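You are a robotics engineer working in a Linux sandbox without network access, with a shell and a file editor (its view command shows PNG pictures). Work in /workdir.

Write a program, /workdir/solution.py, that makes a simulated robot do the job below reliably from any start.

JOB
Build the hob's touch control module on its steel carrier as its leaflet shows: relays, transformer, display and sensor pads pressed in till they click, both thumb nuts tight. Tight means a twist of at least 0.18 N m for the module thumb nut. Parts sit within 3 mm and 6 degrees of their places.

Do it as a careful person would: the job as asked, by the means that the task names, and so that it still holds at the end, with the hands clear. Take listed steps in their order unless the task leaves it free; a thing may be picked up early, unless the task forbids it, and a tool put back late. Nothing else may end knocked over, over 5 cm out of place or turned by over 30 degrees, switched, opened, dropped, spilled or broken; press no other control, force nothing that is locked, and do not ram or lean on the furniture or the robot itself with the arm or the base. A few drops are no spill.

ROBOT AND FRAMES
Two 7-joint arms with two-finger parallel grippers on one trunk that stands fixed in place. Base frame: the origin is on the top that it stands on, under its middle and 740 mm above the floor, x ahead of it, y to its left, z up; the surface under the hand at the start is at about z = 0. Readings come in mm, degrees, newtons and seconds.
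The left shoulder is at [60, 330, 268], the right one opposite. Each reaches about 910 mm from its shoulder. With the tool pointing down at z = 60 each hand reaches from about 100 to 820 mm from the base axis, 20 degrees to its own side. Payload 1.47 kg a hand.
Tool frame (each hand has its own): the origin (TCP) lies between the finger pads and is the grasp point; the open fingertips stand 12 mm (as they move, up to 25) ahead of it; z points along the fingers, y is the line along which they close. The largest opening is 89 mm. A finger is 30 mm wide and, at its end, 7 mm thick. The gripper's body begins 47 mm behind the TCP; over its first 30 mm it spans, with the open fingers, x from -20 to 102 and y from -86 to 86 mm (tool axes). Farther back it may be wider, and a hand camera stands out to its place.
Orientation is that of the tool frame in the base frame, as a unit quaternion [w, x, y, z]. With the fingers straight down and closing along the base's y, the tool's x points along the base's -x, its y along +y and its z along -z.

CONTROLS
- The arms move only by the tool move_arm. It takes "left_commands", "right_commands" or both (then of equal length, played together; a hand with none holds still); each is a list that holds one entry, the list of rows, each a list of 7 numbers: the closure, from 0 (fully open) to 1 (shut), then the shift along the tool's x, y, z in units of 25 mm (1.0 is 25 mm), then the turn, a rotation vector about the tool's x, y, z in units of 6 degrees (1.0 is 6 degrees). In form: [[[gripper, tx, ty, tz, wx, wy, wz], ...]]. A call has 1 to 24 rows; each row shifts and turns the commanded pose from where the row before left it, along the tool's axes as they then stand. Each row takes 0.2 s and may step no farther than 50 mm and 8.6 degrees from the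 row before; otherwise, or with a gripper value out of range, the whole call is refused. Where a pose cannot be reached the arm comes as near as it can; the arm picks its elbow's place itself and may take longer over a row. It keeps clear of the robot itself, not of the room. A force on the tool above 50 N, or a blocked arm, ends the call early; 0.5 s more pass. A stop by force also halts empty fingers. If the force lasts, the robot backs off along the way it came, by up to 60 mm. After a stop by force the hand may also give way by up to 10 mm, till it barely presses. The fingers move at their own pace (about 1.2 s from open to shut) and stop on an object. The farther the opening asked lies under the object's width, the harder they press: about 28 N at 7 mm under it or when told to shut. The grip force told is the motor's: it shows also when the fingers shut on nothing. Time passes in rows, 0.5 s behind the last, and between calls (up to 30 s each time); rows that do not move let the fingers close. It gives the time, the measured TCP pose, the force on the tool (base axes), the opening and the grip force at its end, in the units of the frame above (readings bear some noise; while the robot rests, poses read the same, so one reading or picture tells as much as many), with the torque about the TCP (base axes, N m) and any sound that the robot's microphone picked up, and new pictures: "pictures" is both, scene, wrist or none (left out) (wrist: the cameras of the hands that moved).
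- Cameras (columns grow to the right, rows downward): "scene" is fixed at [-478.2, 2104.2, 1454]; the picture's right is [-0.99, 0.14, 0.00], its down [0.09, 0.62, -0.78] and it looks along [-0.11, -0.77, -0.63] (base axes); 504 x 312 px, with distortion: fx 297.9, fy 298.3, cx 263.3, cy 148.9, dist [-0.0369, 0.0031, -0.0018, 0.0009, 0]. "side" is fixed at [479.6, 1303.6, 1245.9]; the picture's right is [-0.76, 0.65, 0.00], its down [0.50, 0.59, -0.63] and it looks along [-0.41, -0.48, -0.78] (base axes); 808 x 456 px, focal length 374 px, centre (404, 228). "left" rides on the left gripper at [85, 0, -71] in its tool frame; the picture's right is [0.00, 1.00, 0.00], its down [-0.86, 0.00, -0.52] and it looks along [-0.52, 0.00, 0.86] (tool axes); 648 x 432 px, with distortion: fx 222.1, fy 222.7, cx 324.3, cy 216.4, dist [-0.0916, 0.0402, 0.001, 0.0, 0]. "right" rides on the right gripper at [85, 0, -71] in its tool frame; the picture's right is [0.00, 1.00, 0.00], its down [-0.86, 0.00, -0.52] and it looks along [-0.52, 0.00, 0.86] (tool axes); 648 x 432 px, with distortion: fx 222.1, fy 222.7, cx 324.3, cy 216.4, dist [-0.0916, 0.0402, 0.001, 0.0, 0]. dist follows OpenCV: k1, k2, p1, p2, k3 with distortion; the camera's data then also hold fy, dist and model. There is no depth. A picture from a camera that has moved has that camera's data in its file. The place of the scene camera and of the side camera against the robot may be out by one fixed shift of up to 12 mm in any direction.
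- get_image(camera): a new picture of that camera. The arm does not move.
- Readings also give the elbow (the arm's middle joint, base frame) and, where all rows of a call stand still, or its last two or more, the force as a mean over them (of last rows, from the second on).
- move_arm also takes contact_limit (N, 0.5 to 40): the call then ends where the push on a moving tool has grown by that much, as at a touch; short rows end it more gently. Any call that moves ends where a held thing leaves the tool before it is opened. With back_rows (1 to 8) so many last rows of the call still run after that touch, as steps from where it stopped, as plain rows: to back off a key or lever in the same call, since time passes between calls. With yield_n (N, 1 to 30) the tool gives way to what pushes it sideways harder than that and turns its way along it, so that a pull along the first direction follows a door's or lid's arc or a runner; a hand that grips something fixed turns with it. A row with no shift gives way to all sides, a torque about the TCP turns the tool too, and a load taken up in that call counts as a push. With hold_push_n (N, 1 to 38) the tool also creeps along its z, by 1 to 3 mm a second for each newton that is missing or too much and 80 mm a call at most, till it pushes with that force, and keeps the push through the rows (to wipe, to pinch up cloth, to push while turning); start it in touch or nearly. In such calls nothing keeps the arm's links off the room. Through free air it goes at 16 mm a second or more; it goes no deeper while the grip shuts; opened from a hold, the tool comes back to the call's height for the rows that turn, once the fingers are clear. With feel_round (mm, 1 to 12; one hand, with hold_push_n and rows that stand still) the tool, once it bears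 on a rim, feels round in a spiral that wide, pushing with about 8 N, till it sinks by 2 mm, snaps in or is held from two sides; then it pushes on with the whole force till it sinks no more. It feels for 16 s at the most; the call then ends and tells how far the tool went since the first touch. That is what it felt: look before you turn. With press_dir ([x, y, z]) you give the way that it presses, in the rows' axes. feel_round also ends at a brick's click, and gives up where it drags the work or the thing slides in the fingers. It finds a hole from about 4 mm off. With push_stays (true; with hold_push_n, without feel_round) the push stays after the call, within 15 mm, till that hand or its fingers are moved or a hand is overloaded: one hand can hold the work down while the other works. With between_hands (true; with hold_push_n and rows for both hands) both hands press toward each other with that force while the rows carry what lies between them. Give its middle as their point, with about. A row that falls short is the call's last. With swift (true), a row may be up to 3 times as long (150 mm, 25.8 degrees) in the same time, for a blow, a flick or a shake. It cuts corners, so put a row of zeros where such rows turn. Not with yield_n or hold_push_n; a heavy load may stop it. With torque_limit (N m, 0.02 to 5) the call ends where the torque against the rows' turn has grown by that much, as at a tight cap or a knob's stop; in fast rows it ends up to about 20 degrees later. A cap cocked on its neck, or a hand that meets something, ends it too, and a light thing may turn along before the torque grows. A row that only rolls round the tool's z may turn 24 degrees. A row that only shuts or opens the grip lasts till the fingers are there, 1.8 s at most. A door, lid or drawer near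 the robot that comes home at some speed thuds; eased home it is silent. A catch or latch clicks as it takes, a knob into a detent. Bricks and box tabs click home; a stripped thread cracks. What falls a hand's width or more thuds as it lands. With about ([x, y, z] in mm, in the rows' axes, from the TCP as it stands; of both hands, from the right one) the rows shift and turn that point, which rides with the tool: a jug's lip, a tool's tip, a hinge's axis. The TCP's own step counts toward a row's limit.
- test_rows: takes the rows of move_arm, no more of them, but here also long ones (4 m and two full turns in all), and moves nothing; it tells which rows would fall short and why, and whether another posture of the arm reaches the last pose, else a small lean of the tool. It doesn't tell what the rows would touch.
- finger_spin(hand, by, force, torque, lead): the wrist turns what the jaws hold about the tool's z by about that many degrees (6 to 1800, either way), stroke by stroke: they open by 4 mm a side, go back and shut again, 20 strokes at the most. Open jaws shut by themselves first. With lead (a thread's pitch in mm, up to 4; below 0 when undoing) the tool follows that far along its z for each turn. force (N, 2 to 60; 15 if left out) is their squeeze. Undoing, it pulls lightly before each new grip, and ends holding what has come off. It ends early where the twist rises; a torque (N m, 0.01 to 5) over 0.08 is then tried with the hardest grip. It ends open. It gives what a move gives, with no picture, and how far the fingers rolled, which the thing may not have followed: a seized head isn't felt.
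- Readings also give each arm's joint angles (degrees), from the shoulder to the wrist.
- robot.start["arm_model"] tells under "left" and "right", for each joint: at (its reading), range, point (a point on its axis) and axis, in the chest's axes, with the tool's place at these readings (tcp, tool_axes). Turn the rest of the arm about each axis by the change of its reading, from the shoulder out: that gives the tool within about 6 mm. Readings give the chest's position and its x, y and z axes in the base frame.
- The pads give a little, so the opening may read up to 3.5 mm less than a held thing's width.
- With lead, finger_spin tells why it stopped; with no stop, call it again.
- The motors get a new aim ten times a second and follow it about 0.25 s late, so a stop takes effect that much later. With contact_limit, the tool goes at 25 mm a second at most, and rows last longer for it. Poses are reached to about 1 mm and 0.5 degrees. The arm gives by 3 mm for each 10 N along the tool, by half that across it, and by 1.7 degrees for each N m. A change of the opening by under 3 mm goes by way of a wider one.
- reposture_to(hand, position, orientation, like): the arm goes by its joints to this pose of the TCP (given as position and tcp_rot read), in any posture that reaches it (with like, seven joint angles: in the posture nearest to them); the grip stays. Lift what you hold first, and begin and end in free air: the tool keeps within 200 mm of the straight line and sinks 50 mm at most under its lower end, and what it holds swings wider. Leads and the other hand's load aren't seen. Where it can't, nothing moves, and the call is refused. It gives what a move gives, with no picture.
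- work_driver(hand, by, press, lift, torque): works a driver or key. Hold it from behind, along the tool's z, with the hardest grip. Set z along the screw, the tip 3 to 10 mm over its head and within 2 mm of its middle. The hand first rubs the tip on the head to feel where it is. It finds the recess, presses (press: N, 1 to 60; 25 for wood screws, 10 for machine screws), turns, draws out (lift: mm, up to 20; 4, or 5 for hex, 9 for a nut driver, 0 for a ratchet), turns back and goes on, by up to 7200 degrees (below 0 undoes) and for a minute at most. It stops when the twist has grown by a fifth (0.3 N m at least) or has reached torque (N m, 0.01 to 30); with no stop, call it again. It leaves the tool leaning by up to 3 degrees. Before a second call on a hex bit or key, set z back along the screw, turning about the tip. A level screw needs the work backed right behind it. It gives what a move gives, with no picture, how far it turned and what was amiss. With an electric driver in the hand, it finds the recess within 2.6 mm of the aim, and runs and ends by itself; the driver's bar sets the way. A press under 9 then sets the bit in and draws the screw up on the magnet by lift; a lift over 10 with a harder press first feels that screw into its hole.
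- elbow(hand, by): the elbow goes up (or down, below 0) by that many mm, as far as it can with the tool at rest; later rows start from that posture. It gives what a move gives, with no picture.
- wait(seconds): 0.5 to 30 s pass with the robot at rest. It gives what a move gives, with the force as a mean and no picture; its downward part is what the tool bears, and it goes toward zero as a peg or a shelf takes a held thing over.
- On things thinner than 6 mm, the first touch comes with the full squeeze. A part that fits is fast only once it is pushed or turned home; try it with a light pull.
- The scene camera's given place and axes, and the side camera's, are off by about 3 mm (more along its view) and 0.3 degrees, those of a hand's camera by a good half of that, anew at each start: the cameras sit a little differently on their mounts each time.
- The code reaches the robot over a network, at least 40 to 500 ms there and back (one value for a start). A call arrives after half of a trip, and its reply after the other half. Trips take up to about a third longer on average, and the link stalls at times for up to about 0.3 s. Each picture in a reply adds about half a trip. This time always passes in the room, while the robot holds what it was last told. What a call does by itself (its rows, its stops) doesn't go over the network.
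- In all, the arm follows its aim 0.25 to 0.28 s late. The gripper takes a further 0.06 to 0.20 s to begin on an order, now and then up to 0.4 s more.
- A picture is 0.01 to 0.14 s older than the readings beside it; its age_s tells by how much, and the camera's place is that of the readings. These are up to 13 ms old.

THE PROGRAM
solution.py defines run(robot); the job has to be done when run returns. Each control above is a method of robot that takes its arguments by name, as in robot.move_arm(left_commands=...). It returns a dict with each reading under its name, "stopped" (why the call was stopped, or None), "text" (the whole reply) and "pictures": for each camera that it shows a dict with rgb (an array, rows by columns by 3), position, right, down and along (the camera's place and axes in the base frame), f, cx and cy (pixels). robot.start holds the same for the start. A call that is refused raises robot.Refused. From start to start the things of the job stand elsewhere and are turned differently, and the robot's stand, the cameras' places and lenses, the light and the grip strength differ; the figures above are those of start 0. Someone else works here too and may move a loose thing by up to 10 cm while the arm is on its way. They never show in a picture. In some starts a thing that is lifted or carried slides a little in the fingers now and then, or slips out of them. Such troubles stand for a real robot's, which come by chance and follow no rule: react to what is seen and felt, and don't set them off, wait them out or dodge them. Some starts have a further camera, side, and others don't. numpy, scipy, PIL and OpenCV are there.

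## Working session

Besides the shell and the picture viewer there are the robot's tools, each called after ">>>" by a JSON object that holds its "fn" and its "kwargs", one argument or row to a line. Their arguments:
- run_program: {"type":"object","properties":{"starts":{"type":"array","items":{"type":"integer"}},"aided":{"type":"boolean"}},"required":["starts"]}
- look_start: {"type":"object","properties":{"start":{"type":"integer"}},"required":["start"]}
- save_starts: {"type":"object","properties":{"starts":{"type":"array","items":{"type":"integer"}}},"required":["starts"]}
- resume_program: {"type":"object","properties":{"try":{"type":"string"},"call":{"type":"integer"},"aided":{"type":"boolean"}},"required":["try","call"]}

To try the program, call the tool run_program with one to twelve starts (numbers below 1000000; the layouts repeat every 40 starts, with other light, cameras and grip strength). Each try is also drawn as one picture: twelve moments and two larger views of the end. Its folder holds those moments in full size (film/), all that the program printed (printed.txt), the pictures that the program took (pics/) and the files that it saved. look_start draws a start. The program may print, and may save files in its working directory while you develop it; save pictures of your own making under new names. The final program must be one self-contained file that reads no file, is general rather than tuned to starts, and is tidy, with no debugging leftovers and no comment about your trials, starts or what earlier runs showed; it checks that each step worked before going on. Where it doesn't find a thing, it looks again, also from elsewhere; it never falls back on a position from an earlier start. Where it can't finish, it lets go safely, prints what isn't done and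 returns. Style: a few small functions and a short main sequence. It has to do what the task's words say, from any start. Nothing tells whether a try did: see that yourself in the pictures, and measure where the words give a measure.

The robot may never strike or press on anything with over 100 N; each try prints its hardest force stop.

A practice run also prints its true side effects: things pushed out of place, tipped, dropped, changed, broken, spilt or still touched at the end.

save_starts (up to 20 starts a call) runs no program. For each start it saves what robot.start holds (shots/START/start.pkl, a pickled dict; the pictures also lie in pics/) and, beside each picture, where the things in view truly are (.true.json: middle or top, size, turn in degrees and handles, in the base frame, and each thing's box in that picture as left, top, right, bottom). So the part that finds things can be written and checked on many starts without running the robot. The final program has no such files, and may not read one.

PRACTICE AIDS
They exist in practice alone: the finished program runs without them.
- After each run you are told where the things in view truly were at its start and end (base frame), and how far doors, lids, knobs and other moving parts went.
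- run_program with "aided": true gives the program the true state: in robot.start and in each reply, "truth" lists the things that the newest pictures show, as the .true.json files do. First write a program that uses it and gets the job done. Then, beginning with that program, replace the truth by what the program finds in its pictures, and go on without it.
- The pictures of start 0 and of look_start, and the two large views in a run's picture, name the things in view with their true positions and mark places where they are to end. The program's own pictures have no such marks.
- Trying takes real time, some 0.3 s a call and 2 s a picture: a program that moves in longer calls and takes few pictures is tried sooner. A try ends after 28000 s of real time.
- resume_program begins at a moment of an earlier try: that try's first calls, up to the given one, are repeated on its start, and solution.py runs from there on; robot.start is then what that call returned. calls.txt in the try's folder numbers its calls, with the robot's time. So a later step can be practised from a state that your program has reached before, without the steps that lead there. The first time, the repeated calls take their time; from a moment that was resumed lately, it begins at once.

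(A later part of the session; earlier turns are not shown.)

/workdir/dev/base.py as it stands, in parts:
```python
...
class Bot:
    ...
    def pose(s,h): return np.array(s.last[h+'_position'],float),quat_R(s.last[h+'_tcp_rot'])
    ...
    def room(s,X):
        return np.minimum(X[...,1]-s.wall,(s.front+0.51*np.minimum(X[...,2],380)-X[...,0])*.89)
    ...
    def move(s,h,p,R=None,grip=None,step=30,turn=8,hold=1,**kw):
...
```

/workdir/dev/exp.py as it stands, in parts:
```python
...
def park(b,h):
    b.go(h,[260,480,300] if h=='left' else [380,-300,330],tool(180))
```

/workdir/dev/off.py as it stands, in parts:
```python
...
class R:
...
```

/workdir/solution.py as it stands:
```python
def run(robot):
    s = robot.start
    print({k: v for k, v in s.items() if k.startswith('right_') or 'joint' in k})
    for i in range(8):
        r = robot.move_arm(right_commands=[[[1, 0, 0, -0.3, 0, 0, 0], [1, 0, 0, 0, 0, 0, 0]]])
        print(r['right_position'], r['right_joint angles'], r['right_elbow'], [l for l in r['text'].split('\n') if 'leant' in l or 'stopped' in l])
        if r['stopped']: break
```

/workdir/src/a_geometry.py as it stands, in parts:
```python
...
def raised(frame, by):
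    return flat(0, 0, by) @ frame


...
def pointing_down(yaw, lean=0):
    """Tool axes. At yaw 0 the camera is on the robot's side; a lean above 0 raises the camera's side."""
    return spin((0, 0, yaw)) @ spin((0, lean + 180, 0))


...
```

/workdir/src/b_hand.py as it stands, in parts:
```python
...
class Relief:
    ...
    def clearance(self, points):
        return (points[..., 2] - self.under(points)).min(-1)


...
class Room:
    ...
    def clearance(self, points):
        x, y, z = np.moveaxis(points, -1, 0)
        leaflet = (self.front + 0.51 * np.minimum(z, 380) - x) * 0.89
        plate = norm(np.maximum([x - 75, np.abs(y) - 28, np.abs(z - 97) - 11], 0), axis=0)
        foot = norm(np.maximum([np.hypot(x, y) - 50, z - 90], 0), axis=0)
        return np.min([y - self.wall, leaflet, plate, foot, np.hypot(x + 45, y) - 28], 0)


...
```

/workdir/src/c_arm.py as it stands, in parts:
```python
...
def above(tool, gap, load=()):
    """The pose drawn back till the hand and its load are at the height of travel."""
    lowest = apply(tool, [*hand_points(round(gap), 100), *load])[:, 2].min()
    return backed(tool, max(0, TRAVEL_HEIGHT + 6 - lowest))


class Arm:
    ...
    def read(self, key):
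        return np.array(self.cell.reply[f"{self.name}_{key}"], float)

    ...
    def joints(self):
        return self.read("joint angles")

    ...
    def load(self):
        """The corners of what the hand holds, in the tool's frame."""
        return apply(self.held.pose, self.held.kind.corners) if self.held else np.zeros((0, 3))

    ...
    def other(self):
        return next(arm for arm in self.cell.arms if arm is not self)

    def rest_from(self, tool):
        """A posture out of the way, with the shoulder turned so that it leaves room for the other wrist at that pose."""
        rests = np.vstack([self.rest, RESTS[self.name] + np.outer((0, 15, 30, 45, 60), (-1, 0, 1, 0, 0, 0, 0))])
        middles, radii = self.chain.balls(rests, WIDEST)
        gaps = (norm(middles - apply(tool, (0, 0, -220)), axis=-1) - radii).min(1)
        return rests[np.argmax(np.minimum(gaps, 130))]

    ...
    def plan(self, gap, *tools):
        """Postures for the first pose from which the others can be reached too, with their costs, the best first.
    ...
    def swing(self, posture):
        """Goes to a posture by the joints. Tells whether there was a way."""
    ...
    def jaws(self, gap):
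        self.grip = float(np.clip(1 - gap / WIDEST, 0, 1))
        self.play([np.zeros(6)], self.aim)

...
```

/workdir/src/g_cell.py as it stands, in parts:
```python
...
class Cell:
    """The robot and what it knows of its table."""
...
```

```bash
cd /workdir; grep -c "leant on" runs/0{39,4}*/log.txt | grep -v ":0"; ls runs/0{39,4}*/log.txt | wc -l; grep -h "leant on" runs/0{39,4}*/log.txt | sed -E 's/ +/ /g' | cut -c1-230 | head -50; python - <<'EOF'
import pickle,glob
f=sorted(glob.glob('/workdir/shots/*/start.pkl'))
print(len(f))
s=pickle.load(open(f[0],'rb'))
print(s['arm_model']['right'])
EOF
```

```text
runs/039_start25/log.txt:2
runs/043_start31/log.txt:2
runs/045_start29/log.txt:6
runs/045_start9/log.txt:4
runs/049_start49/log.txt:4
52
 986 2130.2 . move_arm right {} [121.9, 194.3, 119.4] F [1.9, -6.0, -6.1] T [0.0, -0.1, 0.06] gap 87.1 ['the left upper arm leant on something, up to 8 N']
 987 2132.5 . reposture_to right {} [262.6, -197.5, 112.2] F [-1.0, 0.5, -0.3] T [-0.01, 0.01, -0.03] gap 88.8 ['the left upper arm leant on something, up to 8 N']
 747 1695.9 . move_arm right {} [144.7, 206.7, 117.3] F [4.6, -6.7, -6.7] T [-0.03, -0.08, 0.07] gap 86.8 ['the left upper arm leant on something, up to 9 N']
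 748 1698.7 . reposture_to right {} [473.6, -250.3, 111.6] F [0.4, 0.5, 0.2] T [0.03, -0.03, -0.03] gap 89.0 ['the left upper arm leant on something, up to 9 N']
 384 791.0 . move_arm right {} [79.3, 184.0, 109.9] F [1.3, -13.6, -11.7] T [-0.21, -0.04, 0.07] gap 85.4 ['the left upper arm leant on something, up to 17 N']
 385 792.9 . reposture_to right {} [199.1, 160.4, 109.5] F [-0.3, 0.1, -0.2] T [0.02, -0.01, -0.01] gap 88.9 ['the left upper arm leant on something, up to 18 N']
 436 889.8 . move_arm right {} [108.8, 191.5, 116.7] F [2.2, -6.5, -4.9] T [0.05, 0.09, -0.06] gap 87.1 ['the left upper arm leant on something, up to 7 N']
 437 891.4 . reposture_to right {} [423.7, 17.3, 111.7] F [-0.1, -1.0, -0.7] T [0.03, -0.02, -0.01] gap 88.8 ['the left upper arm leant on something, up to 7 N']
1184 2766.7 . move_arm right {} [84.3, 184.7, 107.4] F [0.6, -11.0, -9.3] T [-0.09, -0.07, 0.09] gap 85.7 ['the left upper arm leant on something, up to 14 N']
1185 2770.2 . reposture_to right {} [169.8, 20.6, 111.8] F [0.4, -0.2, -0.4] T [0.01, 0.01, -0.01] gap 89.0 ['the left upper arm leant on something, up to 14 N']
 570 1201.4 . move_arm right {} [96.2, 191.7, 113.7] F [2.9, -10.5, -7.4] T [0.08, 0.11, -0.15] gap 85.6 ['the left upper arm leant on something, up to 12 N']
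 571 1204.5 . reposture_to right {} [262.9, -111.9, 112.1] F [-0.1, -0.6, 0.1] T [-0.01, 0.01, -0.02] gap 88.8 ['the left upper arm leant on something, up to 11 N']
 655 1372.4 . move_arm right {} [48.4, 191.5, 114.6] F [-2.3, -10.9, -7.6] T [0.14, -0.29, 0.35] gap 86.2 ['the left upper arm leant on something, up to 13 N']
 656 1376.0 . reposture_to right {} [-27.2, 156.2, 141.7] F [0.2, -1.0, -0.1] T [0.0, 0.02, 0.03] gap 88.5 ['the left upper arm leant on something, up to 23 N']
 142 256.1 . move_arm right {} [434.2, -214.2, 113.7] F [-0.3, -0.2, -0.5] T [0.02, -0.02, 0.02] gap 55.8 ['the right forearm leant on something, up to 45 N', 'hardest press of base, trunk or arm so far: 31 N', 'stops so far: 1', 
 148 266.1 . move_arm right {'contact_limit': 2} [434.8, -216.0, 35.0] F [-0.7, 0.3, -0.5] T [0.04, -0.01, 0.01] gap 55.8 ['the right forearm leant on something, up to 51 N', 'hardest press of base, trunk or arm so far: 49 N', 'st
 149 267.1 . move_arm right {} [434.8, -216.6, 35.4] F [-0.5, 0.2, 0.1] T [-0.03, -0.03, 0.0] gap 67.2 ['the right forearm leant on something, up to 14 N', 'hardest press of base, trunk or arm so far: 49 N', 'stops so far: 2']
 150 268.6 . move_arm right {} [434.6, -216.5, 67.3] F [0.2, -0.1, -0.6] T [0.01, -0.01, -0.01] gap 67.2 ['the right forearm leant on something, up to 8 N', 'hardest press of base, trunk or arm so far: 49 N', 'stops so far: 2']
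40
{'at': [34.56, -19.65, -12.9, 128.15, -4.55, 71.1, -156.16], 'range': [[-175.0, 175.0], [-116.0, 118.0], [-175.0, 175.0], [-3.0, 181.0], [-175.0, 175.0], [-95.0, 178.0], [-175.0, 175.0]], 'point': [[60.0, -330.0, 0.0], [60.0, -330.0, 0.0], [-21.1, -385.9, 276.0], [25.2, -368.2, 293.2], [346.9, -232.6, 255.3], [346.9, -232.6, 255.3], [416.4, -201.9, 158.3]], 'axis': [[0.0, 0.0, 1.0], [-0.5672, 0.8236, 0.0], [-0.2769, -0.1907, 0.9418], [-0.3797, 0.9221, 0.0751], [0.8652, 0.3827, -0.324], [-0.4045, 0.9145, 0.0], [0.0, 0.0, -1.0]], 'slides': [False, False, False, False, False, False, False], 'tcp': [416.4, -201.9, 8.5], 'tool_axes': [[-1.0, -0.0004, 0.0], [-0.0004, 1.0, 0.0], [0.0, 0.0, -1.0]]}
```

```bash
cd /workdir; cat dev/x.py; cat dev/dry.py; cat dev/build.py; cat dev/cfg.json; nproc
```

```text
"""experiment support on top of the real core"""
import sys,pickle,glob,os,time
for _f in sorted(glob.glob('/workdir/src/[a-z]_*.py')):
    exec(compile(open(_f).read(),_f,'exec'),globals())
np.set_printoptions(precision=2,suppress=True,linewidth=160)
def desc(T): return np.r_[T[:3,3],Rotation.from_matrix(T[:3,:3]).as_euler('xyz',degrees=True)]
class XCell:
    def __init__(s,robot,wall=-490,front=528):
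        s.robot=robot; s.reply=robot.start; s.room=Room(wall,front)
        if 'arm_model' not in robot.start:
            st=pickle.load(open('/workdir/shots/0/start.pkl','rb')); robot.start['arm_model']=st['arm_model']; robot.start['chest position']=st['chest position']
        s.arms=[Arm(s,'left'),Arm(s,'right')]; s.left,s.right=s.arms
        for a in s.arms: a.grip=0. if a.gap>85 else (1. if a.read('grasp_force')>3 else 1-a.gap/89)
def show(a,tag=''):
    r=a.cell.reply; h=a.name
    known=('t:','left_','right_','chest','left joints','right joints')
    print(tag,r['t'],np.array(r[h+'_position']),'F',r[h+'_wrist_force'],'T',r[h+'_torque'],'gap',r[h+'_finger_gap'],r[h+'_grasp_force'],[l[:150] for l in r['text'].split('\n') if not l.startswith(known)])
def snap(a,name):
    v=a.look(); a.cell.truth=a.cell.reply.get('truth'); save(v,name,a.cell.truth); return v
def save(v,name,truth=None):
    d=dict(v.__dict__); d['image']=v.image.astype(np.uint8); d['truth']=truth; pickle.dump(d,open(f'{name}.pk','wb'))
def load(f,mount=None):
    d=pickle.load(open(f,'rb')); v=View.__new__(View); v.__dict__.update(d); v.image=v.image.astype(np.float32)
    if mount is not None: v.mount=mount
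    return v
def tr(c,n): print('   truth',[(t['centre'],t['yaw'],t['tilt'],t['foot_top_z']) for t in c.truth if n in t['name']])
def picture(v,centre=None,half=60,s=4,gain=1.,outl=()):
    im=np.clip(255*(v.image[...,::-1]/255)**(1/gain),0,255).astype(np.uint8)
    im=cv2.resize(im,None,fx=s,fy=s,interpolation=cv2.INTER_CUBIC)
    for T,sol,col in outl:
        for u in v.project(apply(T,v.outline(T,sol)[0])): cv2.circle(im,tuple(np.round((u+.5)*s-.5).astype(int)),1,col,-1)
    if centre is None: return im
    u=v.project(np.array(centre,float)) if len(centre)==3 else np.array(centre)
    return cv2.getRectSubPix(im,(int(2*half*s),int(2*half*s)),tuple(float(x) for x in (u+.5)*s))
def grid(ims,cols,out='/workdir/pics/a.png'):
    ims=list(ims)
    while len(ims)%cols: ims.append(ims[0]*0)
    cv2.imwrite(out,np.vstack([np.hstack(ims[i:i+cols]) for i in range(0,len(ims),cols)]))
def scatter(x,y,col,xr,yr,title='',size=450,tick=20):
    im=np.full((size,size,3),255,np.uint8); f=lambda a,b:(int((a-xr[0])/(xr[1]-xr[0])*size),int((yr[1]-b)/(yr[1]-yr[0])*size))
    for a in range(int(xr[0])//tick*tick,int(xr[1]),tick): cv2.line(im,f(a,yr[0]),f(a,yr[1]),(220,)*3); cv2.putText(im,str(a),(f(a,0)[0],size-3),0,.35,(0,0,0))
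    for b in range(int(yr[0])//tick*tick,int(yr[1]),tick): cv2.line(im,f(xr[0],b),f(xr[1],b),(220,)*3); cv2.putText(im,str(b),(2,f(0,b)[1]),0,.35,(0,0,0))
    for a,b,c in zip(x,y,col): cv2.circle(im,f(np.clip(a,*xr),np.clip(b,*yr)),3,tuple(int(v) for v in c),-1)
    cv2.putText(im,title,(40,15),0,.5,(0,0,0)); return im
"""kinematic dry run of the whole job on the true layouts (no perception, no physics)"""
import sys; args=sys.argv[1:]; sys.argv=sys.argv[:1]; sys.path.insert(0,'/workdir/dev')
from off import *
import x
from alltruth import truth
from types import SimpleNamespace as NS
def kind_of(t): return next((k for k in (RELAY,TRANSFORMER,SPACER,NUT,DISPLAY,PAD,CARRIER,POWER_BOARD,TOUCH_BOARD,MAT) if k.name in t['name']),None)
def make(s):
    r=R(); r.start=pickle.load(open(f'/workdir/shots/{s}/start.pkl','rb')); c=Cell(r)
    for t in truth(s):
        k=kind_of(t)
        if k is None: continue
        X,y,z=t['centre']
        if k is CARRIER: c.origin=flat(X,y,0,t['yaw'])
        elif k in BOARDS: c.plates[k]=Thing(k,flat(X,y,24,t['yaw']))
        elif k is MAT: c.plates[k]=Thing(k,flat(X,y,0,t['yaw']))
        else:
            turn=spin((0,0,t['yaw']))@spin((0,t['tilt'],0) if k is not DISPLAY else (t['tilt'],0,0)); low=((k.corners-k.middle)@turn.T)[:,2].min()
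            c.parts.append(Thing(k,pose((X,y,(9 if t['foot_top_z'][0]>5 else 0)-low),turn)@pose(-k.middle)))
    first,second=(c.plates[b].pose for b in BOARDS); c.plates[RACK]=Thing(RACK,flat(*(first+second)[:2,3]/2,0,yaw_of(first)))
    rng=np.random.default_rng(s)
    for k,n in Counter(k for k,_,_ in STEPS if k not in BOARDS).items():
        while sum(p.kind is k for p in c.parts)<n:
            p=(*rng.uniform((200,-330),(c.room.front-50,-50)),0); rel=c.relief(25); h=rel.under(np.array(p))
            if h<=9: c.parts.append(Thing(k,flat(*p[:2],h,rng.uniform(0,360))))
    c.untouched=[p.middle for p in c.parts]
    return c
S=Counter(); notes=[]
def move(a,tool,step=30,**o):
    q=a.joints
    for f in (.33,.66,1):
        T=pose(a.aim[:3,3]+(tool[:3,3]-a.aim[:3,3])*f,tool[:3,:3]); q=a.chain.inverse(T,q[None])[0][0]
    put(a,q); a.aim=tool; a.parked=False; return True
def jaws(a,gap): a.cell.reply[a.name+'_finger_gap']=gap or S['w']; a.parked=False
Arm.move=move; Arm.jaws=jaws; Arm.settle=lambda a,t:None; Arm.lower=lambda a,by,l:move(a,raised(a.aim,-12))
Arm.look=lambda a:NS(tool=a.pose,eye=apply(a.pose,CAMERA[:3,3]))
x.fit=lambda v,frame,*a,**k:(frame,.9); Cell.align=lambda *a,**k:True; x.check_hold=lambda *a:None; x.tighten=lambda *a:True
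x.push_home=lambda a,tool,rim:move(a,tool)
Cell.survey=lambda c:c.overlook()
def examine(c,point):
    v=c.look_round(np.r_[point[:2],12],[(-10,62,35),(0,110,20),(-20,80,55),(-10,150,42)])
    if len(v)<3: notes.append(f'{len(v)} views at {point[:2].round()}')
    return min(c.parts,key=lambda p:norm(p.middle[:2]-point[:2]))
Cell.examine=examine
Cell.find_board=lambda c,k:(c.look_round(c.plates[k].middle),c.plates[k])[1]
_take=x.take
def take(c,a,part,grip,w):
    S['w']=w; r=_take(c,a,part,grip,w); S['take',r]+=1; return r
x.take=take
_set=x.set_down
def set_down(c,a,tool):
    th=_set(c,a,tool); k=th.kind; T=th.pose[:3,:3]; m=th.middle
    i=np.abs(T[2]).argmax(); ax=T[:,i]*np.sign(T[2,i]); T=Rotation.align_vectors([UP],[ax])[0].as_matrix()@T
    lvl=apply(th.pose,k.corners)[:,2].min(); lvl=min((0,9,15),key=lambda z:abs(z-lvl))
    th.pose=pose((*m[:2],lvl-((k.corners-k.middle)@T.T)[:,2].min()),T)@pose(-k.middle)
    if k in (SPACER,) and th.pose[2,2]<-.9: th.pose=th.turned((180,0,0)).pose
    S['down']+=1; return th
x.set_down=set_down
_lv=Arm.level_ways; _det=Arm.detours
def det(a,s,e,sp):
    S['unlevel']+=bool(a.held)
    for i,w in enumerate(_det(a,s,e,sp)):
        S['band']+=len(w)>3; yield w
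Arm.detours=det
_sw=Arm.swing
def sw(a,p):
    S['carry']+=bool(a.held); n=a.cell.calls; r=_sw(a,p); S['noway']+=not r; S['legs']+=(a.cell.calls-n)*bool(a.held); return r
Arm.swing=sw
x.print=lambda *a:notes.append(' '.join(map(str,a))[:90])
if __name__=='__main__':
  for s in map(int,args):
    c=make(s); fake(c); S.clear(); notes.clear(); t0=time.time()
    for a in c.arms: put(a,a.joints)
    try:
        c.overlook()
        for k,X,z in STEPS: x.install_with_care(c,k,flat(X,0,z))
        for a in c.arms: a.park(a.rest)
    except (Lost,Trouble) as e: notes.append(f'LOST {e} step {len(c.fitted)}')
    S.pop('w',0); print(s,f'{time.time()-t0:.0f}s',c.calls,{''.join(map(str,k)):v for k,v in S.items() if v},*Counter(notes).items(),flush=True)
"""python dev/build.py [dev]: writes solution.py from src (with dev: plus logging hooks)"""
import glob,sys
src='\n\n\n'.join(open(f).read().strip('\n') for f in sorted(glob.glob('/workdir/src/[a-z]_*.py')))+'\n'
if 'dev' in sys.argv: src+='\n\n'+open('/workdir/dev/hooks.py').read().replace("json.load(open('/workdir/dev/cfg.json'))",open('/workdir/dev/cfg.json').read().strip())
open('/workdir/solution.py','w').write(src); print(len(src.split('\n')),'lines')
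{}
2
```

```bash
cd /workdir/dev; export OMP_NUM_THREADS=1 OPENBLAS_NUM_THREADS=1; cat > /tmp/walls.py <<'EOF'
from off import *
out=[]
for s in range(40):
    r=R(); r.start=pickle.load(open(f'/workdir/shots/{s}/start.pkl','rb')); c=Cell(r); out.append((s,int(c.room.wall),int(c.room.front)))
print(sorted(out,key=lambda o:o[1]))
EOF
PYTHONPATH=.:$PYTHONPATH python /tmp/walls.py; cat off.py
```

```text
[(4, -783, 429), (35, -735, 483), (2, -687, 528), (3, -684, 531), (39, -684, 528), (16, -636, 480), (28, -587, 531), (24, -585, 531), (11, -534, 477), (38, -534, 531), (13, -531, 531), (17, -531, 531), (26, -531, 531), (32, -531, 531), (7, -492, 426), (5, -489, 531), (12, -489, 531), (20, -489, 528), (22, -489, 528), (10, -486, 531), (25, -486, 531), (0, -483, 531), (1, -483, 528), (9, -483, 531), (14, -483, 528), (19, -483, 531), (27, -483, 528), (29, -483, 531), (30, -483, 531), (34, -483, 531), (36, -483, 528), (37, -483, 477), (8, -480, 531), (15, -480, 531), (18, -480, 531), (21, -480, 480), (23, -480, 528), (31, -480, 531), (33, -480, 528), (6, -477, 528)]
"""offline cell from a run's state, with a kinematic stand-in for the robot"""
import sys; _args=sys.argv[1:]; sys.argv=sys.argv[:1]; sys.path.insert(0,'/workdir/dev')
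from x import *
import x
KINDS={k.name:k for k in list(vars(x).values()) if isinstance(k,Kind)}
class R:
    class Refused(Exception): pass
def put(a,q,gap=None):
    p,t=(v[0] for v in a.chain.forward(np.array([q],float))[:2]); r=a.cell.reply
    r[a.name+'_joint angles']=list(q); r[a.name+'_position']=p; r[a.name+'_tcp_rot']=np.roll(Rotation.from_matrix(t).as_quat(),1); a.aim=a.pose
    if gap is not None: r[a.name+'_finger_gap']=gap
def from_run(run,n):
    s=int(run.split('start')[1])%40; d=pickle.load(open(f'/workdir/runs/{run}/state{n}.pk','rb'))
    r=R(); r.start=pickle.load(open(f'/workdir/shots/{s}/start.pkl','rb')); c=Cell(r); r.start.update(d['start']); c.arms=[Arm(c,n) for n in ('left','right')]
    c.fixtures=[Thing(OVERHANG,pose()),Thing(FOOT,pose()),*(Thing(COLUMN,pose(a.chain.base)) for a in c.arms)]
    c.room=Room(*d['room']); c.origin=d['origin']; c.fitted=[(KINDS[k],s) for k,s in d['fitted']]
    c.plates={KINDS[k]:Thing(KINDS[k],p) for k,p in d['plates']}; c.parts=[Thing(KINDS[k],p) for k,p in d['parts']]
    for a in c.arms: put(a,a.rest,89)
    return c
def fake(c,verbose=False):
    def rep(hand,position,orientation,like):
        a=next(a for a in c.arms if a.name==hand); put(a,like); c.calls+=1; c.reply.update(stopped=None,text='')
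        if verbose: print('   ',hand,np.round(position),np.round(like))
        return c.reply
    c.calls=0; c.robot.reposture_to=rep; c.robot.test_rows=lambda **k:dict(text='every row is in reach')
```

```bash
cd /workdir; cat > solution.py <<'EOF'
exec(open('/workdir/dev/x.py').read())
def run(robot):
    c=Cell(robot); c.room.wall=-483; a=c.arms[1]; rng=np.random.default_rng(int(abs(a.joints[0])*10)); a.jaws(40); data=[]; t0=time.time()
    while time.time()-t0<200:
        tool=pose((rng.uniform(130,450),rng.uniform(-400,0 if rng.random()<.7 else 250),0),pointing_down(rng.uniform(0,360),rng.choice((0,0,0,0,-10,-20,25,60))))
        tool=above(tool,40); hi=raised(tool,70)
        plans=a.plan(40,tool,hi)
        if not plans: continue
        cost,q=plans[0 if rng.random()<.6 else rng.integers(len(plans))]
        try:
            a.other.park(a.other.rest_from(tool))
            if not a.swing(q): continue
            J=[a.joints]; E=[a.read('elbow')]
            for T in (hi,tool):
                a.move(T,8); J.append(a.joints); E.append(a.read('elbow'))
        except (Trouble,robot.Refused) as e: print(e); continue
        data.append(dict(cost=cost,q=q,J=np.array(J),E=np.array(E),tool=tool,cl=np.array(a.clearance(np.array(J),40,a.other.joints))))
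        pickle.dump(data,open('drift.pk','wb'))
    print(len(data))
EOF
```

```text
(no output)
```

>>> {"fn": "run_program", "kwargs": {
  "starts": [2,3],
  "aided": true
}}

```text
start 2: the program ran to its end; ended at 238 s after 95 calls; force stops 0; side effects: none; picture: runs/051_start2/film.png
truly, at the start (base frame, mm): module carrier middle [293.0, -58.0, 37.0], turned -34.0 degrees; brown power board middle [283.0, 257.0, 28.0], turned -84.0 degrees; green touch board middle [393.0, 268.0, 29.0], turned -84.0 degrees; white spacer middle [445.0, -561.0, 15.0], turned 62.0 degrees; white spacer middle [479.0, -500.0, 15.0], turned -122.0 degrees; blue relay middle [112.0, -428.0, 10.0], turned -97.0 degrees; blue relay middle [299.0, -346.0, 19.0], turned 141.0 degrees; blue relay middle [366.0, -370.0, 19.0], turned 13.0 degrees; blue relay middle [315.0, -214.0, 8.0], turned 71.0 degrees; small transformer middle [276.0, -559.0, 12.0], turned 33.0 degrees; digit display middle [337.0, -540.0, 7.0], turned -125.0 degrees; sensor pad middle [345.0, -510.0, 11.0], turned 126.0 degrees; sensor pad middle [141.0, -217.0, 8.0], turned -176.0 degrees; sensor pad middle [152.0, -406.0, 8.0], turned 157.0 degrees; module thumb nut middle [112.0, -511.0, 7.0], turned 5.0 degrees; module thumb nut middle [457.0, -315.0, 8.0], turned 18.0 degrees
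truly, at the end (base frame, mm): module carrier middle [293.0, -58.0, 37.0], turned -34.0 degrees; brown power board middle [283.0, 257.0, 28.0], turned -84.0 degrees; green touch board middle [393.0, 268.0, 29.0], turned -84.0 degrees; white spacer middle [445.0, -561.0, 15.0], turned 62.0 degrees; white spacer middle [479.0, -500.0, 15.0], turned -122.0 degrees; blue relay middle [112.0, -428.0, 10.0], turned -97.0 degrees; blue relay middle [299.0, -346.0, 19.0], turned 141.0 degrees; blue relay middle [366.0, -370.0, 19.0], turned 13.0 degrees; blue relay middle [315.0, -214.0, 8.0], turned 71.0 degrees; small transformer middle [276.0, -559.0, 12.0], turned 33.0 degrees; digit display middle [337.0, -540.0, 7.0], turned -125.0 degrees; sensor pad middle [345.0, -510.0, 11.0], turned 126.0 degrees; sensor pad middle [141.0, -217.0, 8.0], turned -176.0 degrees; sensor pad middle [152.0, -406.0, 8.0], turned 157.0 degrees; module thumb nut middle [112.0, -511.0, 7.0], turned 5.0 degrees; module thumb nut middle [457.0, -315.0, 8.0], turned 18.0 degrees
24

start 3: the program ran to its end; ended at 232 s after 100 calls; force stops 0; side effects: none; picture: runs/051_start3/film.png
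truly, at the start (base frame, mm): module carrier middle [276.0, -60.0, 37.0], turned -91.0 degrees; brown power board middle [278.0, 248.0, 28.0], turned -77.0 degrees; green touch board middle [385.0, 273.0, 29.0], turned -77.0 degrees; white spacer middle [332.0, -331.0, 24.0], turned 15.0 degrees; white spacer middle [160.0, -372.0, 15.0], turned 173.0 degrees; blue relay middle [480.0, -298.0, 10.0], turned 100.0 degrees; blue relay middle [458.0, -116.0, 10.0], turned 120.0 degrees; blue relay middle [361.0, -90.0, 10.0], turned -125.0 degrees; blue relay middle [350.0, -477.0, 19.0], turned -43.0 degrees; small transformer middle [464.0, -486.0, 17.0], turned -50.0 degrees; digit display middle [117.0, -258.0, 7.0], turned 21.0 degrees; sensor pad middle [400.0, -354.0, 17.0], turned 28.0 degrees; module thumb nut middle [306.0, -372.0, 16.0], turned -56.0 degrees; module thumb nut middle [163.0, -509.0, 7.0], turned 107.0 degrees; leaflet middle [625.0, -467.0, 133.0], turned -90.0 degrees; kit board with a blue mat middle [334.0, -360.0, 11.0], turned -90.0 degrees
truly, at the end (base frame, mm): module carrier middle [276.0, -60.0, 37.0], turned -91.0 degrees; brown power board middle [278.0, 248.0, 28.0], turned -77.0 degrees; green touch board middle [385.0, 273.0, 29.0], turned -77.0 degrees; white spacer middle [332.0, -331.0, 24.0], turned 15.0 degrees; white spacer middle [160.0, -372.0, 15.0], turned 173.0 degrees; blue relay middle [480.0, -298.0, 10.0], turned 100.0 degrees; blue relay middle [458.0, -116.0, 10.0], turned 120.0 degrees; blue relay middle [361.0, -90.0, 10.0], turned -125.0 degrees; blue relay middle [350.0, -477.0, 19.0], turned -43.0 degrees; small transformer middle [464.0, -486.0, 17.0], turned -50.0 degrees; digit display middle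 [117.0, -258.0, 7.0], turned 21.0 degrees; sensor pad middle [400.0, -354.0, 17.0], turned 28.0 degrees; module thumb nut middle [306.0, -372.0, 16.0], turned -56.0 degrees; module thumb nut middle [163.0, -509.0, 7.0], turned 107.0 degrees; leaflet middle [625.0, -40.0, 133.0], turned -90.0 degrees; kit board with a blue mat middle [334.0, -360.0, 11.0], turned -90.0 degrees
24
```

```bash
cd /workdir; python - <<'EOF'
import pickle,glob,numpy as np
np.set_printoptions(precision=0,suppress=True,linewidth=200)
D=[d for f in glob.glob('runs/051*/drift.pk') for d in pickle.load(open(f,'rb'))]
print(len(D))
dr=lambda d:np.linalg.norm(d['E'][2]-d['E'][0])
for d in sorted(D,key=dr)[::-1][:75]:
    print(f"{dr(d):5.0f} cost {d['cost']:.1f}",d['J'][0],'->',d['J'][2],'room',d['cl'][0],'body',d['cl'][1])
print(np.array(sorted(map(dr,D))))
EOF
```

```text
48
   45 cost 8.5 [ 149.   61. -153.  176.   26.   65.  104.] -> [ 140.   64. -144.  175.   35.   69.   96.] room [26. 29. 29.] body [20. 37.  8.]
    8 cost 5.1 [  7. -57.  43. 169.  39.  65. -87.] -> [  8. -56.  43. 169.  39.  64. -87.] room [58. 51. 57.] body [17. 44. 19.]
    7 cost 1.0 [  1. -19.  23. 154.  11.  44. 118.] -> [  0. -19.  24. 154.  11.  44. 117.] room [56. 52. 56.] body [129. 165. 128.]
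    7 cost 0.9 [ -9. -12.  13. 149. -10.  46. -73.] -> [ -8. -12.  12. 148. -10.  46. -72.] room [44. 48. 43.] body [163. 195. 164.]
    7 cost 1.1 [ 23.   6.  15. 126.   5.  67.  15.] -> [ 23.   6.  15. 126.   4.  67.  15.] room [88. 76. 88.] body [244. 258. 244.]
    6 cost 4.9 [ -5. -46.  46. 170.  10.  41.  72.] -> [ -4. -46.  46. 170.  10.  41.  72.] room [101.  87. 100.] body [18. 63. 19.]
    6 cost 1.0 [ 74.   5. -28. 128.   9.  56.  24.] -> [ 72.   5. -26. 128.   9.  56.  24.] room [104.  80. 104.] body [236. 255. 238.]
    6 cost 3.7 [-32. -59.  68. 153.  57.  72. 151.] -> [-32. -59.  67. 154.  57.  72. 151.] room [57. 60. 57.] body [43. 41. 42.]
    6 cost 0.9 [ 12. -14.  19. 150.   7.  44. -35.] -> [ 13. -14.  19. 150.   6.  43. -34.] room [51. 39. 51.] body [152. 184. 152.]
    6 cost 3.8 [ 46. -14.  33. 148.  -2.  47. -71.] -> [ 46. -14.  33. 149.  -2.  47. -71.] room [41. 10. 40.] body [138. 171. 137.]
    6 cost 1.8 [ 15. -29.  42. 157.  26.  49. 130.] -> [ 14. -29.  43. 157.  26.  49. 130.] room [57. 44. 57.] body [ 81. 110.  81.]
    5 cost 3.1 [ 49.  34. -33. 106. -14.  95. 148.] -> [ 49.  34. -33. 106. -14.  96. 148.] room [31. 62. 30.] body [249. 248. 249.]
    5 cost 5.9 [ -3. -61.  72. 148.  60.  74. 163.] -> [ -2. -60.  72. 148.  59.  73. 163.] room [35. 42. 37.] body [63. 74. 63.]
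    5 cost 1.2 [-16. -14.  51. 144.   8.  55. -32.] -> [-14. -14.  49. 144.   7.  55. -31.] room [92. 93. 89.] body [140. 168. 142.]
    5 cost 1.0 [ 16. -14.  23. 149.   8.  44. 128.] -> [ 16. -14.  24. 149.   8.  44. 127.] room [58. 43. 58.] body [150. 182. 149.]
    5 cost 2.4 [  36.   -3.    1.  140.    0.   44. -157.] -> [  42.   -3.   -4.  140.   -0.   44. -157.] room [65. 39. 63.] body [209. 224. 208.]
    5 cost 5.2 [-23. -22.  14. 159.  19.  36. 132.] -> [-23. -22.  15. 159.  19.  36. 132.] room [24. 21. 25.] body [108. 142. 108.]
    5 cost 1.0 [ 36.   5.  -2. 130.   0.  45.  25.] -> [ 35.   5.  -1. 130.   0.  45.  25.] room [73. 68. 73.] body [238. 254. 238.]
    5 cost 3.8 [ 16. -19.   3. 155.   2.  44.  55.] -> [ 16. -19.   4. 155.   2.  44.  55.] room [24. 13. 25.] body [139. 172. 139.]
    5 cost 12.6 [ 154.   69. -142.  176.   37.   73. -153.] -> [ 154.   70. -142.  176.   37.   74. -154.] room [23. 26. 23.] body [2. 9. 2.]
    5 cost 6.0 [ -8. -58.  54. 163.  57.  74.  61.] -> [ -7. -58.  53. 164.  56.  73.  61.] room [ 96. 107.  99.] body [13. 50. 14.]
    5 cost 4.8 [ 15. -53.  48. 164.  32.  70. -49.] -> [ 16. -53.  47. 165.  32.  70. -48.] room [31. 26. 29.] body [35. 47. 35.]
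    4 cost 2.8 [126.  30. -63. 115.  32.  55. 148.] -> [124.  29. -62. 115.  32.  55. 149.] room [43. 44. 46.] body [89. 84. 89.]
    4 cost 2.7 [ 80.  -2. -35. 140. -42.  37.  97.] -> [ 77.  -2. -33. 141. -42.  37.  97.] room [78. 35. 77.] body [180. 204. 182.]
    4 cost 0.8 [  4. -24.  22. 155.   3.  66. -19.] -> [  5. -24.  22. 155.   3.  67. -19.] room [51. 44. 50.] body [123. 116. 123.]
    4 cost 4.8 [-74. -49.  69. 150.  51.  64. 151.] -> [-73. -48.  68. 151.  50.  64. 151.] room [38. 29. 40.] body [59. 64. 60.]
    4 cost 3.4 [ 14. -47.  60. 157.  46.  61. -13.] -> [ 14. -47.  60. 157.  46.  61. -13.] room [42. 30. 42.] body [42. 94. 42.]
    4 cost 2.6 [ 78.  33.   0. 104. -82.  55. 129.] -> [ 77.  33.   1. 104. -82.  55. 129.] room [95. 90. 96.] body [23. 29. 22.]
    4 cost 4.1 [ -4.  10.   0. 120.   2.  70.   5.] -> [ -4.  10.   0. 120.   2.  70.   6.] room [10. 15. 10.] body [260. 269. 260.]
    4 cost 5.2 [ 67.  76. -82. 110.  27. 109. 117.] -> [ 67.  76. -82. 110.  27. 109. 117.] room [31. 55. 30.] body [180. 183. 181.]
    4 cost 1.3 [ 36.  17.  32. 117. -11.  49. -59.] -> [ 36.  17.  32. 117. -12.  49. -59.] room [114. 106. 114.] body [66. 54. 65.]
    4 cost 2.2 [ -5. -32.   5. 163.  -2.  58. -25.] -> [ -5. -32.   5. 163.  -2.  58. -25.] room [42. 43. 41.] body [105. 122. 104.]
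    3 cost 1.0 [ 24.  -2.   4. 139.   0.  44.  16.] -> [ 24.  -2.   4. 139.   0.  44.  16.] room [57. 42. 57.] body [212. 228. 212.]
    3 cost 4.6 [  8. -48.  31. 173.  -3.  51.  92.] -> [  8. -49.  32. 173.  -2.  51.  92.] room [43. 29. 44.] body [18. 63. 18.]
    3 cost 3.3 [ 25. -12.   9. 153. -38.  30.  87.] -> [ 24. -12.  10. 153. -38.  30.  87.] room [43. 19. 45.] body [142. 165. 138.]
    3 cost 1.8 [ 55.  20.  -1. 109.   1.  51. -13.] -> [ 54.  20.  -0. 109.   0.  51. -13.] room [129. 120. 128.] body [209. 200. 210.]
    3 cost 1.4 [ -3. -23.  19. 158.  10.  45. -30.] -> [ -2. -23.  18. 158.  10.  45. -29.] room [53. 51. 52.] body [117. 155. 116.]
    3 cost 4.0 [135.  19. -95. 137.  26.  48. -19.] -> [135.  20. -95. 137.  27.  48. -19.] room [39. 28. 39.] body [159. 193. 159.]
    3 cost 1.3 [ -2. -17.  23. 151.  19.  52.  45.] -> [ -2. -17.  22. 151.  19.  52.  45.] room [56. 55. 56.] body [140. 168. 142.]
    2 cost 1.5 [ 58.  10.   1. 120.   3.  69.   8.] -> [ 57.  10.   2. 120.   3.  69.   8.] room [112. 102. 112.] body [188. 188. 188.]
    2 cost 0.8 [ 24. -13.  22. 149.   7.  44.  96.] -> [ 24. -13.  23. 149.   7.  44.  96.] room [61. 41. 61.] body [154. 184. 152.]
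    2 cost 1.2 [ 60.  14.   4. 118.  -1.  48. -33.] -> [ 59.  14.   5. 118.  -2.  48. -32.] room [120. 109. 119.] body [105.  96. 105.]
    2 cost 0.8 [ 25.   4.   4. 130.  -7.  55. -32.] -> [ 25.   4.   4. 129.  -7.  55. -32.] room [72. 60. 73.] body [243. 258. 244.]
    2 cost 3.5 [  68.    2.  -43.  134.    2.   44. -107.] -> [  66.    2.  -41.  134.    2.   44. -106.] room [67. 28. 65.] body [201. 233. 202.]
    2 cost 1.9 [ 72.  23.  -9. 119. -52.  77. 142.] -> [ 72.  23.  -8. 118. -52.  77. 142.] room [125. 124. 126.] body [172. 174. 171.]
    2 cost 2.1 [ 54.  29.  -6.  94.  -1.  66. -20.] -> [ 53.  29.  -4.  94.  -1.  67. -19.] room [109. 135. 109.] body [253. 252. 253.]
    1 cost 4.4 [  1.  -6.  -9. 142.  -1.  44. -56.] -> [  1.  -6.  -9. 142.  -1.  44. -56.] room [-1. -1. -1.] body [194. 220. 193.]
    1 cost 1.5 [ 11. -25.  28. 159. -16.  51. 114.] -> [ 10. -25.  29. 159. -16.  51. 114.] room [53. 36. 55.] body [ 88. 125.  88.]
[ 1.  1.  2.  2.  2.  2.  2.  2.  2.  3.  3.  3.  3.  3.  3.  3.  4.  4.  4.  4.  4.  4.  4.  4.  4.  4.  5.  5.  5.  5.  5.  5.  5.  5.  5.  5.  5.  6.  6.  6.  6.  6.  6.  7.  7.  7.  8. 45.]
```

```bash
cd /workdir; cat > solution.py <<'EOF'
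def run(robot):
    s = robot.start
    print({k: v for k, v in s.items() if k.startswith('right_') or 'joint' in k})
    for dz in [.4]*8+[0]*2+[-.4]*8:
        r = robot.move_arm(right_commands=[[[.25, 0, 0, dz, 0, 0, 0], [.25, 0, 0, 0, 0, 0, 0]]])
        print(r['right_position'], r['right_joint angles'], r['right_elbow'], [l for l in r['text'].split('\n') if 'leant' in l or 'stopped' in l])
        if r['stopped']: break
    print(r['text']); print(list(r))
    r = robot.finger_spin(hand='right', by=10, force=5, torque=.25, lead=1); print(list(r), r['text'])
EOF
```

```text
(no output)
```

>>> {"fn": "resume_program", "kwargs": {
  "try": "049_start49",
  "call": 134,
  "aided": true
}}

```text
start 49: the program ran to its end; ended at 265 s after 19 calls; force stops 0; side effects: none; picture: runs/052_start49/film.png
truly, at the start (base frame, mm): module carrier middle [155.0, 200.0, 37.0], turned -180.0 degrees; brown power board middle [288.0, 441.0, 28.0], turned -81.0 degrees; green touch board middle [396.0, 458.0, 29.0], turned -81.0 degrees; white spacer middle [336.0, 124.0, 15.0], turned -91.0 degrees; white spacer middle [272.0, -95.0, 24.0], turned -97.0 degrees; blue relay middle [367.0, 179.0, 10.0], turned -108.0 degrees; blue relay middle [251.0, 92.0, 10.0], turned 14.0 degrees; blue relay middle [307.0, -123.0, 19.0], turned -37.0 degrees; blue relay middle [196.0, -190.0, 10.0], turned 1.0 degrees; small transformer middle [271.0, -184.0, 21.0], turned 173.0 degrees; digit display middle [431.0, 84.0, 7.0], turned 11.0 degrees; sensor pad middle [336.0, 56.0, 8.0], turned -169.0 degrees; sensor pad middle [335.0, -253.0, 17.0], turned -90.0 degrees; module thumb nut middle [244.0, 31.0, 7.0], turned 34.0 degrees; module thumb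 nut middle [261.0, -241.0, 16.0], turned -107.0 degrees; leaflet middle [625.0, -267.0, 133.0], turned -90.0 degrees
truly, at the end (base frame, mm): module carrier middle [155.0, 200.0, 37.0], turned -180.0 degrees; brown power board middle [412.0, -251.0, 13.0], turned -120.0 degrees; green touch board middle [396.0, 458.0, 29.0], turned -81.0 degrees; white spacer middle [336.0, 124.0, 15.0], turned -91.0 degrees; white spacer middle [272.0, -95.0, 24.0], turned -97.0 degrees; blue relay middle [367.0, 179.0, 10.0], turned -108.0 degrees; blue relay middle [251.0, 92.0, 10.0], turned 14.0 degrees; blue relay middle [307.0, -123.0, 19.0], turned -37.0 degrees; blue relay middle [196.0, -190.0, 10.0], turned 1.0 degrees; small transformer middle [271.0, -184.0, 21.0], turned 173.0 degrees; digit display middle [431.0, 84.0, 7.0], turned 11.0 degrees; sensor pad middle [336.0, 56.0, 8.0], turned -169.0 degrees; sensor pad middle [60.0, -71.0, 8.0], turned -162.0 degrees; sensor pad middle [335.0, -253.0, 17.0], turned -90.0 degrees; module thumb nut middle [244.0, 31.0, 7.0], turned 34.0 degrees; module thumb nut middle [261.0, -241.0, 16.0], turned -107.0 degrees
.0]
right_torque: [-0.01, -0.01, 0.02]
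right_finger_gap: 66.7
right_grasp_force: 0.1
right_joint angles: [-94.7, 11.9, 111.5, 142.2, -15.6, 43.9, -31.3]
right_elbow: [103.1, -376.8, 557.9]
right joints allow a turn about the tool's z of: [210.0, -180.0]
the right forearm leant on something, up to 20 N
chest position: [0.0, -0.1, 268.3]
chest axes: [[1.0, 0.0, 0.0], [0.0, 1.0, -0.0001], [0.0, 0.0001, 1.0]]
stops so far: 1
stopped in row 2 (right hand): the arm was blocked (forearm on something outside); the commanded pose is now the measured one
['stopped', 'text', 't', 'left_position', 'left_tcp_rot', 'left_wrist_force', 'left_torque', 'left_finger_gap', 'left_grasp_force', 'left_joint angles', 'left_elbow', 'right_position', 'right_tcp_rot', 'right_wrist_force', 'right_torque', 'right_finger_gap', 'right_grasp_force', 'right_joint angles', 'right_elbow', "right joints allow a turn about the tool's z of", 'the right forearm leant on something, up to 20 N', 'chest position', 'chest axes', 'stops so far', 'stopped in row 2 (right hand)', 'truth', 'pictures']
['stopped', 'text', 't', 'left_position', 'left_tcp_rot', 'left_wrist_force', 'left_mean force', 'left_torque', 'left_finger_gap', 'left_grasp_force', 'left_joint angles', 'left_elbow', 'right_position', 'right_tcp_rot', 'right_wrist_force', 'right_mean force', 'right_torque', 'right_finger_gap', 'right_grasp_force', 'right_joint angles', 'right_elbow', 'the right forearm leant on something, up to 6 N', 'chest position', 'chest axes', 'stops so far', 'fingers rolled', 'strokes', 'truth', 'pictures'] t: 264.5
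left_position: [121.7, 998.3, 518.4]
left_tcp_rot: [-0.127, 0.717, 0.642, 0.241]
left_wrist_force: [0.2, -0.3, -0.9]
left_mean force: [-0.14, 0.08, 0.04]
left_torque: [0.01, 0.0, -0.03]
left_finger_gap: 88.9
left_grasp_force: 0.1
left_joint angles: [-94.5, 29.0, 13.4, 41.3, 1.3, 79.7, -0.7]
left_elbow: [54.5, 514.3, 500.3]
right_position: [432.5, -216.5, 113.6]
right_tcp_rot: [-0.004, 0.866, 0.5, -0.004]
right_wrist_force: [0.0, -0.8, 0.2]
right_mean force: [-0.18, -0.07, -0.02]
right_torque: [-0.03, 0.0, 0.01]
right_finger_gap: 0.0
right_grasp_force: 22.7
right_joint angles: [-94.7, 11.9, 111.5, 142.2, -15.7, 43.9, -31.2]
right_elbow: [103.1, -376.8, 557.9]
the right forearm leant on something, up to 6 N
chest position: [0.0, -0.1, 268.3]
chest axes: [[1.0, 0.0, 0.0], [0.0, 1.0, -0.0001], [0.0, 0.0001, 1.0]]
stops so far: 1
fingers rolled: 0.0
strokes: 0
stopped: the jaws are shut, and hold nothing
```

```bash
cd /workdir; head -20 runs/052_start49/printed.txt | cut -c1-420; cp /tmp/sol_049.py solution.py
```

```text
{'left_joint angles': [-94.5, 29.0, 13.4, 41.3, 1.3, 79.7, -0.7], 'right_position': [433.2, -216.4, 117.3], 'right_tcp_rot': [-0.003, 0.866, 0.499, -0.001], 'right_wrist_force': [0.2, 0.6, -0.2], 'right_torque': [0.02, 0.0, 0.0], 'right_finger_gap': 66.7, 'right_grasp_force': 0.0, 'right_joint angles': [-53.8, -14.8, 70.4, 141.9, 20.3, 45.1, -58.6], 'right_elbow': [67.8, -256.1, 556.0]}
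[432.1, -216.6, 107.2] [-55.6, -12.6, 72.7, 142.8, 18.5, 42.7, -57.1] [73.3, -262.4, 555.1] []
[433.0, -216.9, 97.3] [-58.8, -9.8, 76.0, 143.4, 15.4, 40.2, -54.8] [86.3, -271.3, 559.9] []
[433.5, -216.4, 87.7] [-63.6, -6.1, 80.9, 143.9, 10.4, 37.6, -51.0] [96.9, -290.0, 560.6] []
[433.7, -216.3, 77.2] [-85.5, -3.0, 102.7, 144.2, 5.5, 35.5, -47.1] [107.6, -300.8, 556.8] []
[433.3, -216.0, 68.1] [-89.0, -7.6, 107.0, 144.3, 13.4, 34.5, -52.8] [107.9, -271.0, 556.8] []
[432.2, -215.8, 57.9] [-92.7, -10.5, 111.4, 144.5, 18.6, 33.3, -56.6] [114.2, -262.7, 553.6] []
[432.7, -215.9, 47.9] [-96.2, -13.1, 115.4, 144.4, 23.1, 32.3, -59.9] [114.8, -248.0, 548.0] []
[432.3, -215.6, 37.9] [-99.2, -15.4, 119.1, 144.3, 27.1, 31.3, -62.7] [122.3, -237.9, 541.5] []
[432.2, -215.5, 37.9] [-99.2, -15.3, 119.1, 144.3, 27.1, 31.3, -62.7] [122.3, -237.9, 541.5] []
[432.3, -215.5, 37.9] [-99.2, -15.4, 119.1, 144.3, 27.1, 31.3, -62.7] [122.3, -237.9, 541.5] []
[432.4, -215.3, 48.3] [-95.7, -13.1, 115.0, 144.5, 23.2, 32.4, -59.9] [116.7, -246.4, 546.0] []
[431.2, -215.0, 57.6] [-91.8, -10.6, 110.7, 144.7, 18.9, 33.3, -56.6] [112.1, -257.8, 550.3] []
[431.3, -215.1, 66.7] [-87.6, -7.9, 105.9, 144.7, 14.1, 34.3, -53.2] [108.8, -273.3, 556.3] []
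[432.6, -215.8, 76.8] [-81.9, -3.9, 99.3, 144.4, 7.2, 35.5, -48.2] [107.1, -295.3, 560.1] []
[432.4, -215.0, 86.9] [-89.1, 3.1, 105.8, 143.9, -4.1, 37.4, -40.0] [110.9, -330.8, 560.5] []
[431.7, -216.0, 97.0] [-91.5, 7.6, 108.0, 143.5, -10.6, 39.9, -35.1] [111.0, -353.5, 562.0] []
[432.6, -216.1, 107.0] [-93.6, 10.5, 110.1, 142.7, -14.0, 42.3, -32.6] [107.5, -368.6, 561.4] []
[432.5, -216.3, 113.5] [-94.7, 11.9, 111.5, 142.2, -15.6, 43.9, -31.3] [103.1, -376.8, 557.9] ['the right forearm leant on something, up to 20 N', 'stopped in row 2 (right hand): the arm was blocked (forearm on something outside); the commanded pose is now the measured one']
t: 261.4
```

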